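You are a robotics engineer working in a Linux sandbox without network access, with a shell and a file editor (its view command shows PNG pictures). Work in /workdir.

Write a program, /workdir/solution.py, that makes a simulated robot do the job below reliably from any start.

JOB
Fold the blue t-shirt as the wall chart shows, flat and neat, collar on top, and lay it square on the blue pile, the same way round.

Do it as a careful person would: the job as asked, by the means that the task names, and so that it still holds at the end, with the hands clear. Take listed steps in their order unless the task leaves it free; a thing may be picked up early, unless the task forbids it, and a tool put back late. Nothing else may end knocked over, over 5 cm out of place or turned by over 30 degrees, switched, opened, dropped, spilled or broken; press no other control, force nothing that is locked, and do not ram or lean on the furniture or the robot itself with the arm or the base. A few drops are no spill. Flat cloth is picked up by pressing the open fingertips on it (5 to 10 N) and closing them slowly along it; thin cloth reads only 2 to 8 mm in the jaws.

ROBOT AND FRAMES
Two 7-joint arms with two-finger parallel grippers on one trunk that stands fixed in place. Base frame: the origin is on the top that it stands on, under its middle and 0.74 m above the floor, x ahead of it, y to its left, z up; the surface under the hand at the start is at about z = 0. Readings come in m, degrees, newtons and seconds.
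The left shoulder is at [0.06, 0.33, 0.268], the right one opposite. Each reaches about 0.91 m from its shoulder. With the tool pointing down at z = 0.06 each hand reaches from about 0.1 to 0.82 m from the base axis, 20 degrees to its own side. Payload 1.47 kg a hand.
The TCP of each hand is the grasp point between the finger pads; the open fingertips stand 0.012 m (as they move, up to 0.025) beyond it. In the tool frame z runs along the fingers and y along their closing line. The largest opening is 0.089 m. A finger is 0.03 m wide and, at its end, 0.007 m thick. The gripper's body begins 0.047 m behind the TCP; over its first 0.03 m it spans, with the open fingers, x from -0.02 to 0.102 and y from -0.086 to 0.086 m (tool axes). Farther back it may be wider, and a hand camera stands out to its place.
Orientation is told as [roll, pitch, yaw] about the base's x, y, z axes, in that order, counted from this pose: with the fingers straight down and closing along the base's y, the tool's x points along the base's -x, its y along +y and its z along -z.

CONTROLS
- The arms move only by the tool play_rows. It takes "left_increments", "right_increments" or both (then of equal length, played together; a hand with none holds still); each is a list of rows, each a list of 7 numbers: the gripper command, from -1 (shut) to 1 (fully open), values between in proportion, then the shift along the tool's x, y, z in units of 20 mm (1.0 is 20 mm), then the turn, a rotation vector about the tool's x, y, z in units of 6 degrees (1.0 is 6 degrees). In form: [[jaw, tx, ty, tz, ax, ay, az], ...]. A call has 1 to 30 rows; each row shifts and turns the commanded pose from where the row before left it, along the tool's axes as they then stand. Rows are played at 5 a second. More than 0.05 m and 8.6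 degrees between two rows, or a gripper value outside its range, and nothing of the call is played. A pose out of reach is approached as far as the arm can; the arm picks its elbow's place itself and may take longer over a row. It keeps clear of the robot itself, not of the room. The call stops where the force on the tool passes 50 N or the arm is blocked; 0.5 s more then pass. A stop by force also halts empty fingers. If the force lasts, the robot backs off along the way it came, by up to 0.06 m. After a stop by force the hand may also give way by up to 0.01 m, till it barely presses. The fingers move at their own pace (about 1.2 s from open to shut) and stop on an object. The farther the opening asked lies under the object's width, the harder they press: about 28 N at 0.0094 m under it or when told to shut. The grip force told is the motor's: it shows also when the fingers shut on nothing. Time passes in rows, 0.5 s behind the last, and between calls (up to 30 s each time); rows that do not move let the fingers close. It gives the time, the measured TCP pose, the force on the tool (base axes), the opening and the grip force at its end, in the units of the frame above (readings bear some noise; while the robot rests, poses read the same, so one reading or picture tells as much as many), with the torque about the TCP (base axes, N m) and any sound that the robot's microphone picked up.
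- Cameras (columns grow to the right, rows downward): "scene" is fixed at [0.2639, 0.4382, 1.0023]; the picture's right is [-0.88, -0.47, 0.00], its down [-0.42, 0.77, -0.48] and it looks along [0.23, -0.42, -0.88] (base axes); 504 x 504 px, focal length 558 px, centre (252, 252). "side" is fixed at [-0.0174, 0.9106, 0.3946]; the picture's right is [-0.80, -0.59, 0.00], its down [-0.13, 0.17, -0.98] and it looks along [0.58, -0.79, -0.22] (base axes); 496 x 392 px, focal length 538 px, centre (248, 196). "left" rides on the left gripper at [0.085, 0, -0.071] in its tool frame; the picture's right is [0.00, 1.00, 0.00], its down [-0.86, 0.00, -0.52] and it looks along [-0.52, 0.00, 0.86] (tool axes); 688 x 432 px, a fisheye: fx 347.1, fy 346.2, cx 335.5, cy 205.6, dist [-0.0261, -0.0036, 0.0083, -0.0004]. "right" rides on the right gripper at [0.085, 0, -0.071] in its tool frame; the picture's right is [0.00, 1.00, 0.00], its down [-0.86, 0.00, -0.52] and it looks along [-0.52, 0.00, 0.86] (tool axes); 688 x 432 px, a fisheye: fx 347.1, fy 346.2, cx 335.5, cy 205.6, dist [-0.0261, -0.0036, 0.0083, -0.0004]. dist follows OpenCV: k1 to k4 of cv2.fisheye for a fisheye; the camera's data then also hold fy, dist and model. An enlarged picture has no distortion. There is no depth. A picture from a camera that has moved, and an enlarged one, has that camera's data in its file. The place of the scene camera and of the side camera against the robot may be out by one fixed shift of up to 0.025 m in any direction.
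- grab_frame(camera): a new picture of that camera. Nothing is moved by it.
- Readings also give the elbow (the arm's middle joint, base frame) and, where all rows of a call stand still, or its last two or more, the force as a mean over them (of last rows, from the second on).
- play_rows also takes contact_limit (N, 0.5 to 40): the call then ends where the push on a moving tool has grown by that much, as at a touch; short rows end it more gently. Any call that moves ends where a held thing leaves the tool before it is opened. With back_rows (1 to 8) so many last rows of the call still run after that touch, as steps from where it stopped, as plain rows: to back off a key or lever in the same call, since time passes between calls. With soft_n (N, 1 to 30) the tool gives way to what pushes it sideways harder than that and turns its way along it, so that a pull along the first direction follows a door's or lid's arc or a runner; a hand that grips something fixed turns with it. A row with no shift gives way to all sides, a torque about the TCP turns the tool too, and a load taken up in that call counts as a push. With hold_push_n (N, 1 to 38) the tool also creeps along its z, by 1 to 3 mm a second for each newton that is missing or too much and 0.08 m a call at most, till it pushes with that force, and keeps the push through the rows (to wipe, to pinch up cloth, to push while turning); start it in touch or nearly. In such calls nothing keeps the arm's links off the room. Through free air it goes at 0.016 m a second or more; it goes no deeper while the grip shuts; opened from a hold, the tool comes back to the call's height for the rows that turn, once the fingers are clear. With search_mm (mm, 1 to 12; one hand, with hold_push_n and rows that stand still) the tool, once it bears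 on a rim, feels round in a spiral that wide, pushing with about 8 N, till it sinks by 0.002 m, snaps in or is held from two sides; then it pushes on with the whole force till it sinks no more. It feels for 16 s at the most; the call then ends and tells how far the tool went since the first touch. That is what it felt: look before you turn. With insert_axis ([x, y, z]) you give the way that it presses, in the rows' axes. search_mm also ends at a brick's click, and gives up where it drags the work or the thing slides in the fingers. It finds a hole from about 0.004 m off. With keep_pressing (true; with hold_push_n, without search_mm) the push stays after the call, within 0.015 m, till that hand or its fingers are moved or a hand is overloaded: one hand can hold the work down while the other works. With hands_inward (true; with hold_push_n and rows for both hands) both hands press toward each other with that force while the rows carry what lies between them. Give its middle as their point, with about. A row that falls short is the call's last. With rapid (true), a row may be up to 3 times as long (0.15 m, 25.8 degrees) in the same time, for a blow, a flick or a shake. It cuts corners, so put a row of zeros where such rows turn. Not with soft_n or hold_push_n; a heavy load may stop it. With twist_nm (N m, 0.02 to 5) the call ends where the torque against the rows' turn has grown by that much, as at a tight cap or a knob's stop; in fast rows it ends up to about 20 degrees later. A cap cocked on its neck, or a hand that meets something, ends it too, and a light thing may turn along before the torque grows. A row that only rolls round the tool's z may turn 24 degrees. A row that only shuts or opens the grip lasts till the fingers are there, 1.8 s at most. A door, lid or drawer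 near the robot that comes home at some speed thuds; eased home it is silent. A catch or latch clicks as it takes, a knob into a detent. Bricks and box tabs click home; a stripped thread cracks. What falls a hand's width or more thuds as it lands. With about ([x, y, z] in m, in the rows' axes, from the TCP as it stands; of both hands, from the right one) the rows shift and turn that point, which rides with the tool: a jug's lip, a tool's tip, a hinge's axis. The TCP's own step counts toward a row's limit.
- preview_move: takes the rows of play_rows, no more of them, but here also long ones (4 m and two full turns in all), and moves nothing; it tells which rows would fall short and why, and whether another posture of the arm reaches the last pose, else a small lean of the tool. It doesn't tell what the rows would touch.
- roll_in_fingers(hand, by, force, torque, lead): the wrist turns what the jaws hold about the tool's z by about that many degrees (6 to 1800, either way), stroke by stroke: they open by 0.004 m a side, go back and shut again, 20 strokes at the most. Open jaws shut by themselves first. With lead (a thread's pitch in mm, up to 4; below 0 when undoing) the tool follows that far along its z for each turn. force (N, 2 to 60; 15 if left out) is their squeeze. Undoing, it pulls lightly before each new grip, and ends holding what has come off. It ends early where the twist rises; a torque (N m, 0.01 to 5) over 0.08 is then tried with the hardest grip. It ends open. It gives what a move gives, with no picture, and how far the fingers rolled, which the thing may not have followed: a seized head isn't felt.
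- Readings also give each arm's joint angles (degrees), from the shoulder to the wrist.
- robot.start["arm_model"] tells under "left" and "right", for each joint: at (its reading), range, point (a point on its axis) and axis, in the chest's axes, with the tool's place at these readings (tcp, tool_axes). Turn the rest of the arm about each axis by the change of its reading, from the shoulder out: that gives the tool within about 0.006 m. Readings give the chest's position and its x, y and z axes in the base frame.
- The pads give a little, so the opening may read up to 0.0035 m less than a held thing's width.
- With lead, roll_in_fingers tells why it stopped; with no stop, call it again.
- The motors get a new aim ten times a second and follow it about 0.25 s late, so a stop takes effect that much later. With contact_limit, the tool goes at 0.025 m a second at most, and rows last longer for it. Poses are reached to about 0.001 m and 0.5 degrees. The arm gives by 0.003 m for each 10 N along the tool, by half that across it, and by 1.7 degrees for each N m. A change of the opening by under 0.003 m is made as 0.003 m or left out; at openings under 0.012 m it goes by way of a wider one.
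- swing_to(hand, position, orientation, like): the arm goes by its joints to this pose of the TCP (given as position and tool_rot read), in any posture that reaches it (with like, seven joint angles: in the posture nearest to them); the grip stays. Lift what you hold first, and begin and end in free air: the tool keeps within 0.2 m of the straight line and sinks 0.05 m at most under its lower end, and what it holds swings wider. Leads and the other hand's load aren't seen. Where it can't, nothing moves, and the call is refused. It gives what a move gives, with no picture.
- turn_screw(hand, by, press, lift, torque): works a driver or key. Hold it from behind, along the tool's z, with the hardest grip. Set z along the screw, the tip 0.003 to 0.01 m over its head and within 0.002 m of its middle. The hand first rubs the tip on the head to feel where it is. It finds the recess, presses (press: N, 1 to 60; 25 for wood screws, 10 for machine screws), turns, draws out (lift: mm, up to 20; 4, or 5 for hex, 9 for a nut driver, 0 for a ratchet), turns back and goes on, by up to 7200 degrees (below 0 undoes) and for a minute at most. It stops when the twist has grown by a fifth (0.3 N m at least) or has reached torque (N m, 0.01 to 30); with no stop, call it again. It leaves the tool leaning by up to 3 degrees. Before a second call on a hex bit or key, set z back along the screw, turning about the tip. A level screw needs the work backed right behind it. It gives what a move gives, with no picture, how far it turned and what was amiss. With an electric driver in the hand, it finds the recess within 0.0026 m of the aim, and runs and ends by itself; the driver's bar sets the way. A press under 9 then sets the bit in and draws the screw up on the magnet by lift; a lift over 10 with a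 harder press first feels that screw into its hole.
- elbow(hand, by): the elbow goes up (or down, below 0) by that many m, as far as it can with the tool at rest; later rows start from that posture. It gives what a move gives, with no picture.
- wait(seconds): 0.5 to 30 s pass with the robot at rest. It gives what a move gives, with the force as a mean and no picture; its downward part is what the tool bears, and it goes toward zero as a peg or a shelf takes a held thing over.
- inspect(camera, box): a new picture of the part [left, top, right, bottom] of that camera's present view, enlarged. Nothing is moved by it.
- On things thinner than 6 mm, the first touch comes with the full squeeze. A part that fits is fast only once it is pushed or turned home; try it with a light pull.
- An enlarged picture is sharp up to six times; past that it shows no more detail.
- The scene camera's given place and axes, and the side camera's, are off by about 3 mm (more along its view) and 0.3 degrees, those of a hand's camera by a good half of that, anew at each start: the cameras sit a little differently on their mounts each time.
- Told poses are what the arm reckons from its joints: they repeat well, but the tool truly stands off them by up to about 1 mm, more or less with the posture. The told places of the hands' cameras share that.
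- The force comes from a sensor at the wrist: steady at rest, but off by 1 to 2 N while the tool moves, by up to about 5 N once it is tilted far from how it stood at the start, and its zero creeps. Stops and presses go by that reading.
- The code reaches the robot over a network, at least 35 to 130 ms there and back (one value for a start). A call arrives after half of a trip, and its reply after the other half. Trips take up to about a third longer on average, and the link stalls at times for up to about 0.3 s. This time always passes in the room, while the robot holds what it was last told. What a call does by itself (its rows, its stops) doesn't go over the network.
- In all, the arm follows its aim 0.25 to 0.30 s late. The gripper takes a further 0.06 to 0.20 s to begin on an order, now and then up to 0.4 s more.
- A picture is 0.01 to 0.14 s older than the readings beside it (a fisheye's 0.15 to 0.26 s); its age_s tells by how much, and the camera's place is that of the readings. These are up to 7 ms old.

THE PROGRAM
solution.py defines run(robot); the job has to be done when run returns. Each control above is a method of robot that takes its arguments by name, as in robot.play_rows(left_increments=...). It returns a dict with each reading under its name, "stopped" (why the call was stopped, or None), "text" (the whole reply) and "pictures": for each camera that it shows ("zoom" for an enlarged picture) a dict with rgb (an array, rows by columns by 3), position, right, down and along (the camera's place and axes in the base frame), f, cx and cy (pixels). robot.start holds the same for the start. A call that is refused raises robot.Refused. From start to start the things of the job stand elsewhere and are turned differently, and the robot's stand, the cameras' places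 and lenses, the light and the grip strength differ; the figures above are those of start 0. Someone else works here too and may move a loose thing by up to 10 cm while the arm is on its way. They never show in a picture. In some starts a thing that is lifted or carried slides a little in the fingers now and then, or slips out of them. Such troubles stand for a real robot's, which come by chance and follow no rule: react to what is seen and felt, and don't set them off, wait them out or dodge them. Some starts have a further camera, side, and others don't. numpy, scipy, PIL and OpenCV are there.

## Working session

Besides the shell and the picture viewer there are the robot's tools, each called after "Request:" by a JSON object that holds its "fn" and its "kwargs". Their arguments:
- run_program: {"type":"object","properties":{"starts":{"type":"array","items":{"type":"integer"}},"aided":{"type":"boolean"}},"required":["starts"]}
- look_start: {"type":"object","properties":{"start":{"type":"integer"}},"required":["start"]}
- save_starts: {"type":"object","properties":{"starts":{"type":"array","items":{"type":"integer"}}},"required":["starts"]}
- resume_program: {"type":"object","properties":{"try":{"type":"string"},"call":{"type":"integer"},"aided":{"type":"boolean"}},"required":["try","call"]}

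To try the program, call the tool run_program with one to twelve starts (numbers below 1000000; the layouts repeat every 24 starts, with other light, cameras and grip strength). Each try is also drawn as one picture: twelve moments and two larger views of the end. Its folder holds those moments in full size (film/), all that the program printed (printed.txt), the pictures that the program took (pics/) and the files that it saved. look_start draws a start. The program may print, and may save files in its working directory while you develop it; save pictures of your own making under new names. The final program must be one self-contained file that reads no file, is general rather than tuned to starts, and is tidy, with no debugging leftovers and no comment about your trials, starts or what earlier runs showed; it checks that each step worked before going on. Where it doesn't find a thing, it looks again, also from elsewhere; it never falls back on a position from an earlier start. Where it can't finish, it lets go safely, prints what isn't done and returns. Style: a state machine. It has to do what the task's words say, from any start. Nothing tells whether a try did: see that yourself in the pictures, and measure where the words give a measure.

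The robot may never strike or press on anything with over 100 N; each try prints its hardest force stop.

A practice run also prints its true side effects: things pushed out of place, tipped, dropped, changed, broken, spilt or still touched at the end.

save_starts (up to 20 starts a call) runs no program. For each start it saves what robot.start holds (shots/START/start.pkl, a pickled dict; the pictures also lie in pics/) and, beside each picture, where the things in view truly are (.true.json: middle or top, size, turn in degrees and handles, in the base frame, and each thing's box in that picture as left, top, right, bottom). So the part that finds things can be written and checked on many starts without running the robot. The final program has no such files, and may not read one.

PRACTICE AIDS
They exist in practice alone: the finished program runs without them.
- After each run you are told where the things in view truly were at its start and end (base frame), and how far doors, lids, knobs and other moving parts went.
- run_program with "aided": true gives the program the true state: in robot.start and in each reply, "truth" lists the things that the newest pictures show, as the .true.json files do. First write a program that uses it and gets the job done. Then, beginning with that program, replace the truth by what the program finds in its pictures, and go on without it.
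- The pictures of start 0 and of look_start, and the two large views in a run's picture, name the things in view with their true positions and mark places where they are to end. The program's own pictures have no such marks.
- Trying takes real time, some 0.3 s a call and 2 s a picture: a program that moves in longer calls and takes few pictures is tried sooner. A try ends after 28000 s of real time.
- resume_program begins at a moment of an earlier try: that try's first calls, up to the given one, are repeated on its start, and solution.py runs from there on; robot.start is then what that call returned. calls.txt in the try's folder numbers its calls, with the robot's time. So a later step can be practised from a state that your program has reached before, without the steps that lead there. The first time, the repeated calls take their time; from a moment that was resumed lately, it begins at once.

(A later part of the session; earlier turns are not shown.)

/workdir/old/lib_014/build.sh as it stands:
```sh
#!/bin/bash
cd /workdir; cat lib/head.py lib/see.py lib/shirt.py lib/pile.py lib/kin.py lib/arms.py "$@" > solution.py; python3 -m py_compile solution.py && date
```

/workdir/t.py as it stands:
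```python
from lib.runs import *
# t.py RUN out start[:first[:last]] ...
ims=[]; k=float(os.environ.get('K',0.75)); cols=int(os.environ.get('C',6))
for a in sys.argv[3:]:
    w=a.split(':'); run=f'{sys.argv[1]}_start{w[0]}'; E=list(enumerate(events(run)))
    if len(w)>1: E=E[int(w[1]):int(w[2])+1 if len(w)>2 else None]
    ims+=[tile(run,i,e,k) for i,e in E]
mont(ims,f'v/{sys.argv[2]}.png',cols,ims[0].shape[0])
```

```bash
cd /workdir; sed -n '470,520p' runs/020_start73/log.txt | tr -s ' ' | sed 's/0\././g; s/array//g' | cut -c1-300
```

```text
#348 [3848s t=685.9] pictures/rest | l [.269 .241 .38 ] [32 0 0] F[-.1, -.1, -.1] w88.4 | r [ .301 -.239 .38 ] [9 0 0] F[-.6, -.3, .0] w88.8
LOOK 348 pile [ .485 -.087 68.806] area .1109 [[.035, .113, .002], [.262, .319, .008], [.556, .152, .014], [.185, -.152, .016]] [.314, .055, .008] .75 .034
JUDGE .57 [ .147 .225 -46.379] down False 0 parts [.99 .97 .99 . ] hems [.004 .151] [ .002 -.156] sleeves [.331 .248] [ .304 -.236]
 grip hem .026
 option hem 1 False -.038 [ .12 .27 -4. ]
 option hem 1 True -.011 [ .385 .216 229.741]
 option hem -1 False -.032 [ .36 .25 24. ]
 option hem 1 False -.021 [ .16 -.15 7. ]
 option hem -1 False -.021 [ .38 .23 23. ]
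 option hem -1 True -.995 [ .383 .279 219.741]
 grip side .037
 option side 1 False -.075 [ .12 .29 -5. ]
 option side 1 True -1.079 [ .404 .062 146.84 ]
 option side -1 False -1.025 [ .42 .25 21. ]
 grip side .037
RELAY hem* [.259 .303] [.06 .115] [ .385 .216 229.741] -.036 expect (([ .4 , .23, -13. ]), np.False_) turns [[43.0, -13.0, -13.0], [-4.0, .0, .0]] [[43.0, -4.0, -4.0], [-4.0, .0, .0]]
#350 [3855s t=69.1] take/poise | l [.269 .24 .38 ] [32 0 0] F[-.3, .0, .0] w88.4 | r [ .3 -.24 .38] [-25 0 0] F[-.3, .0, -.2] w88.8 [8, -46, 8, 124, 6, 101, 46] [16, -40, 2, 122, 2, 98, 44]
#351 [3859s t=694.2] transfer/take | l [.246 .317 .03 ] [ 43 -13 -13] F[-.7, -.1, .3] w4.4 | r [.048 .13 .027] [43 -4 -3] F[-.5, .1, -.1] w39.6 [2, -24, -12, 171, 8, 48, 29] [47, 23, 44, 126, -19, 41, 60]
#352 [3866s t=696.0] transfer/take | l [.246 .317 .007] [ 43 -13 -13] F[-.2, -.2, .3] w4.4 | r [.045 .129 .005] [43 -4 -4] F[-.3, .1, .3] w39.6 [4, -18, -12, 172, 11, 41, 27] [49, 27, 41, 126, -22, 39, 62]
#353 [3880s t=698.2] transfer/take | l [.26 .302 .006] [ 44 -13 -13] F[-1.6, .7, 9.0] w2.8 | r [.058 .117 .004] [43 -4 -3] F[-1.5, .8, 5.7] w2.0 [7, -14, -11, 170, 15, 39, 27] [46, 25, 42, 129, -21, 38, 60]
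#354 [3911s t=703.3] transfer/carry | l [ .179 -.237 .434] [-40 2 -12] F[-.2, -.1, -.6] w2.4 | r [-.024 -.058 .434] [-40 0 0] F[-.2, -.1, -.2] w2.0
#355 [3937s t=707.7] transfer/carry | l [.493 .126 .014] [-41 0 0] F[-.3, -.1, -.1] w2.4 | r [.281 .305 .013] [-40 0 0] F[-.5, -.1, .1] w2.0
#356 [3944s t=709.0] transfer/let_go | l [.5 .135 .014] [-41 0 0] F[-.2, -.3, .0] w24.4 | r [.288 .314 .012] [-40 0 0] F[-.4, .2, .2] w24.0
#357 [3949s t=71.4] transfer/let_go | l [.504 .142 .102] [-41 0 0] F[.0, -.3, -.3] w24.4 | r [.294 .319 .101] [-40 0 0] F[-.4, .3, -.2] w24.0
#358 [3951s t=712.2] pictures/rest stopped in row 1 (left hand): the arm was blocked (forearm on something outside); the comm | l [.503 .141 .102] [-41 0 0] F[-.4, -.7, .0] w43.6 | r [.294 .32 .1 ] [-40 0 0] F[-.3, .5, -.2] w45.2
 short .6338 [([-4., 22., 67., 122., -27., 52., 2.]), ([-88., -61., 132., 53., 41., 79., 95.])]
#359 [3952s t=713.2] pictures/rest | l [.504 .141 .149] [-41 1 0] F[.1, .0, -.1] w88.8 | r [.293 .32 .1 ] [-40 0 0] F[-.4, .3, .1] w88.4
#360 [3955s t=714.9] pictures/rest | l [.38 .194 .273] [-41 0 0] F[.0, -.3, -.3] w88.8 | r [.293 .32 .1 ] [-40 0 0] F[-.4, .2, .0] w88.4
 short .1605 [([-98., 39., 136., 129., -27., 83., 8.])]
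#361 [3956s t=716.5] pictures/rest | l [.38 .194 .273] [-41 0 0] F[-.1, -.2, .0] w88.8 | r [.293 .32 .151] [-21 0 0] F[-.6, .3, .4] w88.4
#362 [3958s t=717.8] pictures/rest | l [.38 .194 .273] [-41 0 0] F[.0, -.3, .0] w88.8 | r [.294 .242 .183] [-28 0 0] F[-.6, .4, .2] w88.4
 short .5274 [([-71., -5., 111., 76., 46., 83., 72.])]
#363 [3958s t=718.6] pictures/rest | l [.38 .194 .273] [-42 0 0] F[.3, -.2, .2] w88.8 | r [.294 .242 .183] [-28 0 0] F[-.5, .3, .0] w88.4
#364 [3959s t=719.4] pictures/rest | l [.38 .194 .273] [-42 0 0] F[.3, .1, .2] w88.8 | r [.294 .242 .183] [-28 0 0] F[-.4, .3, .1] w88.4
 short .1605 [([-98., 39., 136., 128., -27., 83., 7.])]
#365 [3960s t=72.4] pictures/rest | l [.38 .194 .273] [-42 0 0] F[.2, -.2, -.1] w88.8 | r [.294 .241 .183] [-14 0 0] F[-.6, .1, .0] w88.4
#366 [3962s t=721.1] pictures/rest | l [.38 .194 .273] [-42 0 0] F[.2, .0, .0] w88.8 | r [.294 .242 .182] [-14 0 0] F[-.1, .2, .1] w88.4
 short .5291 [([-71., -49., 113., 76., 44., 82., 58.])]
POSTURE left [-97.7, 39.4, 135.9, 128.5, -26.7, 83.0, 6.7]
 swing refused it found no way there; nothing moved
#367 [3963s t=722.7] rest/poise stopped (left hand): the arm was blocked; the commanded pose is now the measured one | l [.395 .182 .245] [-37 -7 3] F[.2, .3, -.2] w88.8 | r [.294 .242 .183] [-14 0 0] F[-.2, -.2, .3] w88.4 [-84, 33, 122, 123, -25, 85, 12] [-71, -49, 113, 76, 44, 82, 58]
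#368 [3965s t=723.6] rest/poise | l [.367 .196 .275] [-28 -5 2] F[.0, .5, .2] w88.8 | r [.294 .242 .182] [-14 0 0] F[-.4, -1.3, -.2] w88.4
 short .1607 [([-92., 39., 132., 125., -26., 89., 22.])]
POSTURE right [-71.1, -48.9, 113.1, 76.5, 44.4, 82.4, 58.3]
#369 [3969s t=726.7] rest/poise | l [.367 .196 .275] [-28 -5 2] F[-.1, -.3, -.3] w88.8 | r [ .3 -.24 .38] [0 0 0] F[-.5, .1, -.1] w88.4 [-92, 39, 132, 125, -26, 89, 22] [16, -40, 2, 122, 2, 98, 18]
UNFINISHED an arm cannot get back to its resting pose
```

View /workdir/runs/020_start73/film.png

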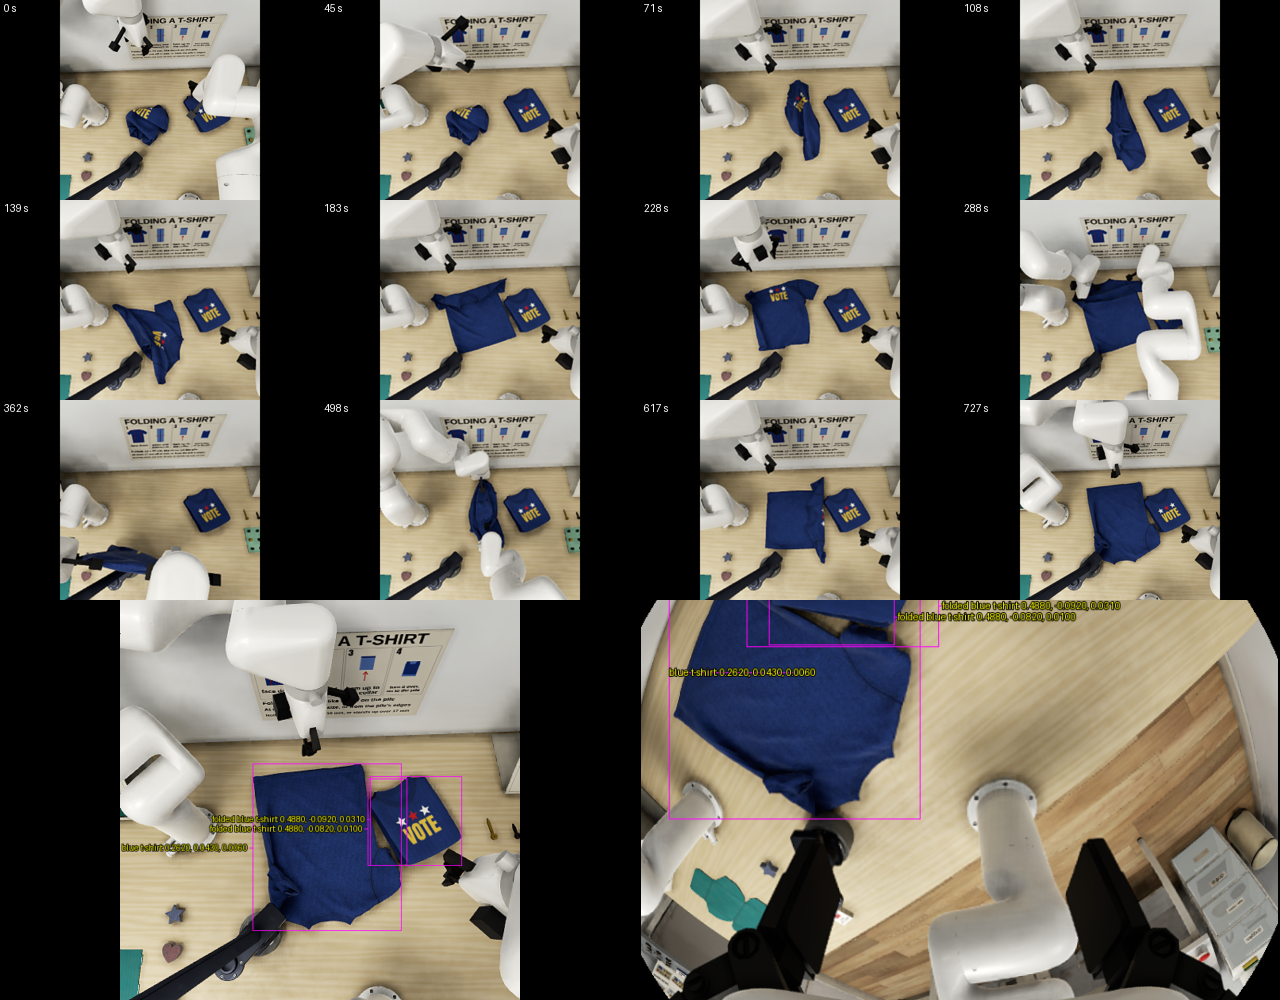

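```bash
cd /workdir; K=0.66 C=8 python3 t.py 020 out 73:3:9 73:15:20 88:8:23
```

```text
(no output)
```

View /workdir/v/out.png

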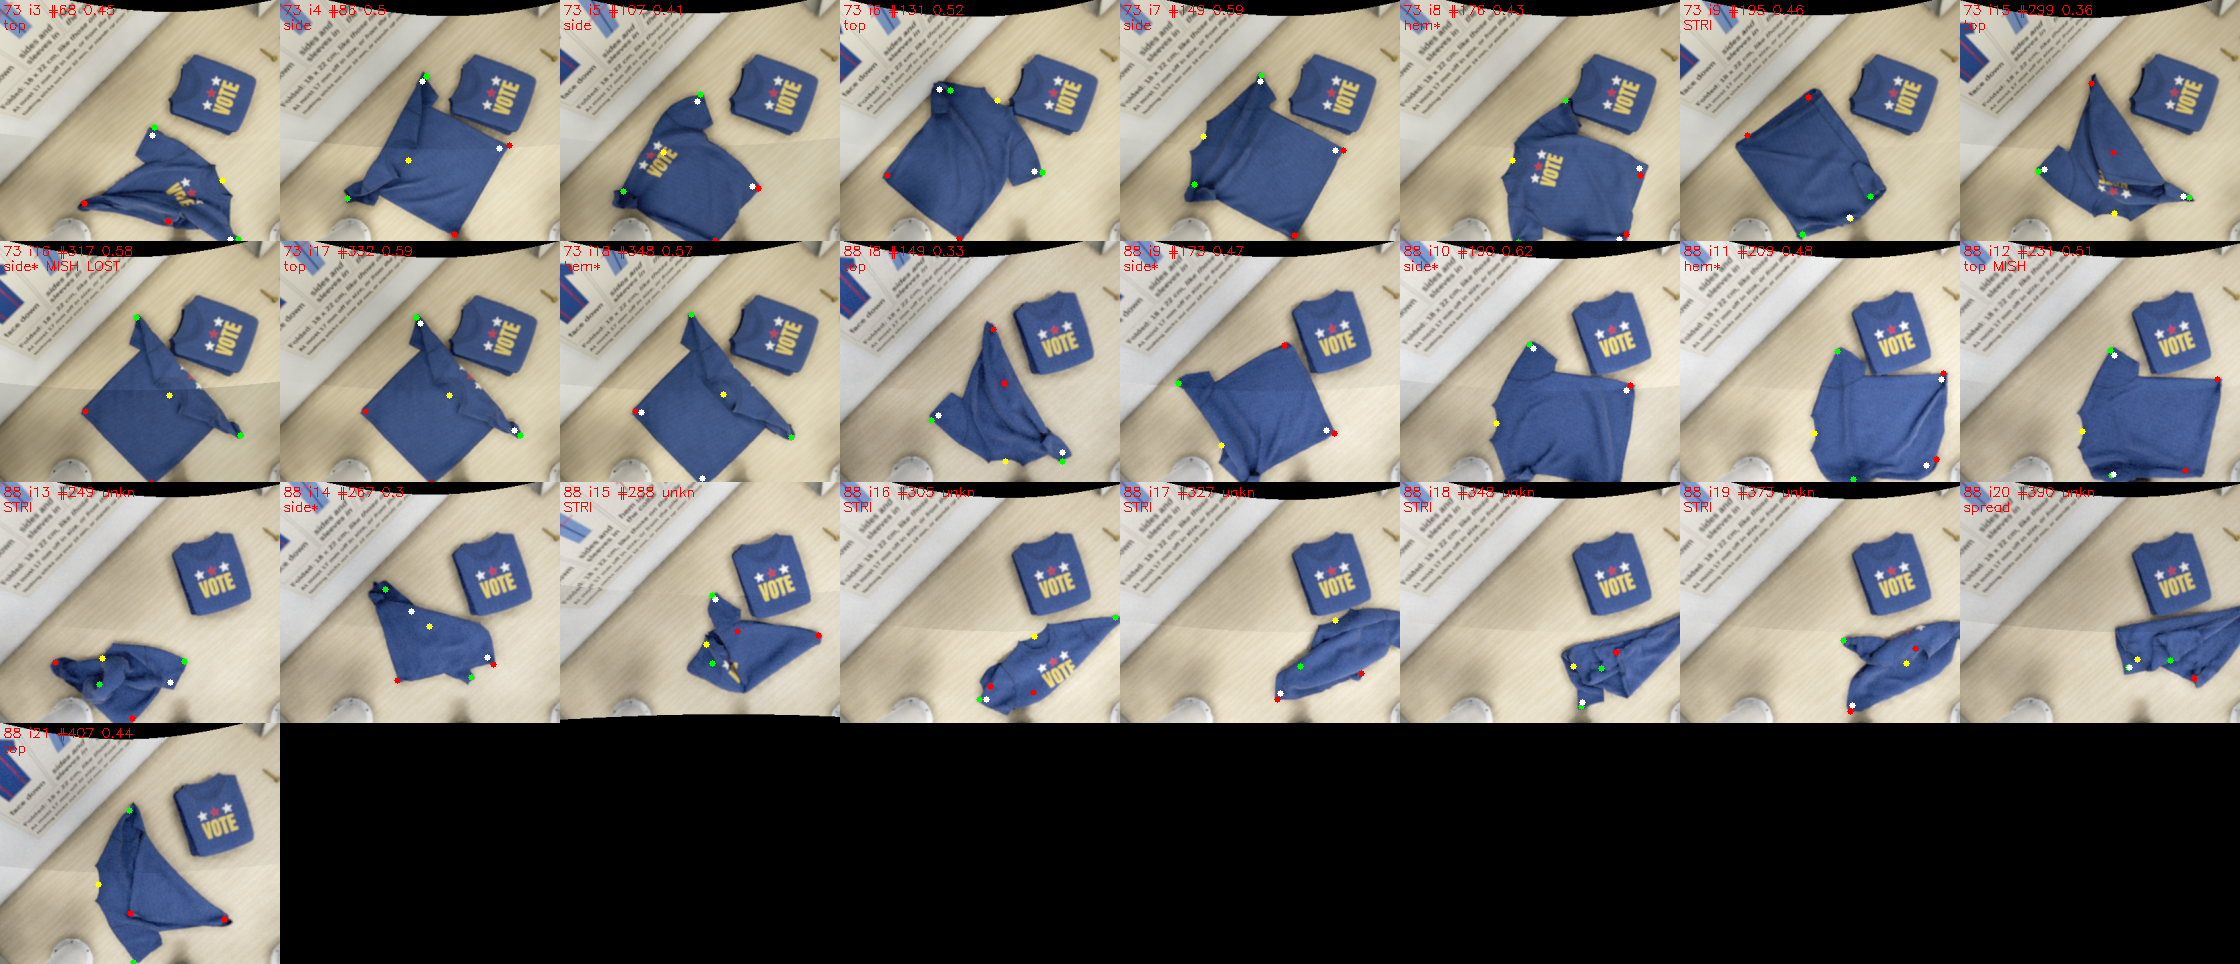

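```bash
cd /workdir; wc -l lib/*.py; cat lib/build.sh
```

```text
   186 lib/arms.py
   108 lib/base.py
    29 lib/cam.py
    34 lib/dev.py
    37 lib/e15.py
    32 lib/e17.py
    40 lib/e19.py
   207 lib/exp.py
    57 lib/head.py
   418 lib/job1.py
   444 lib/job2.py
   423 lib/job2core.py
   506 lib/job3.py
   493 lib/job4.py
   176 lib/kin.py
    62 lib/mock.py
    13 lib/mont.py
   265 lib/moves.py
    41 lib/pile.py
    34 lib/runs.py
     3 lib/s.py
   111 lib/see.py
    89 lib/shape.py
   111 lib/shirt.py
    34 lib/vis.py
  3953 total
#!/bin/bash
cd /workdir; cat lib/head.py lib/see.py lib/shirt.py lib/pile.py lib/kin.py lib/moves.py lib/arms.py "$@" > solution.py; python3 -m py_compile solution.py && date
```

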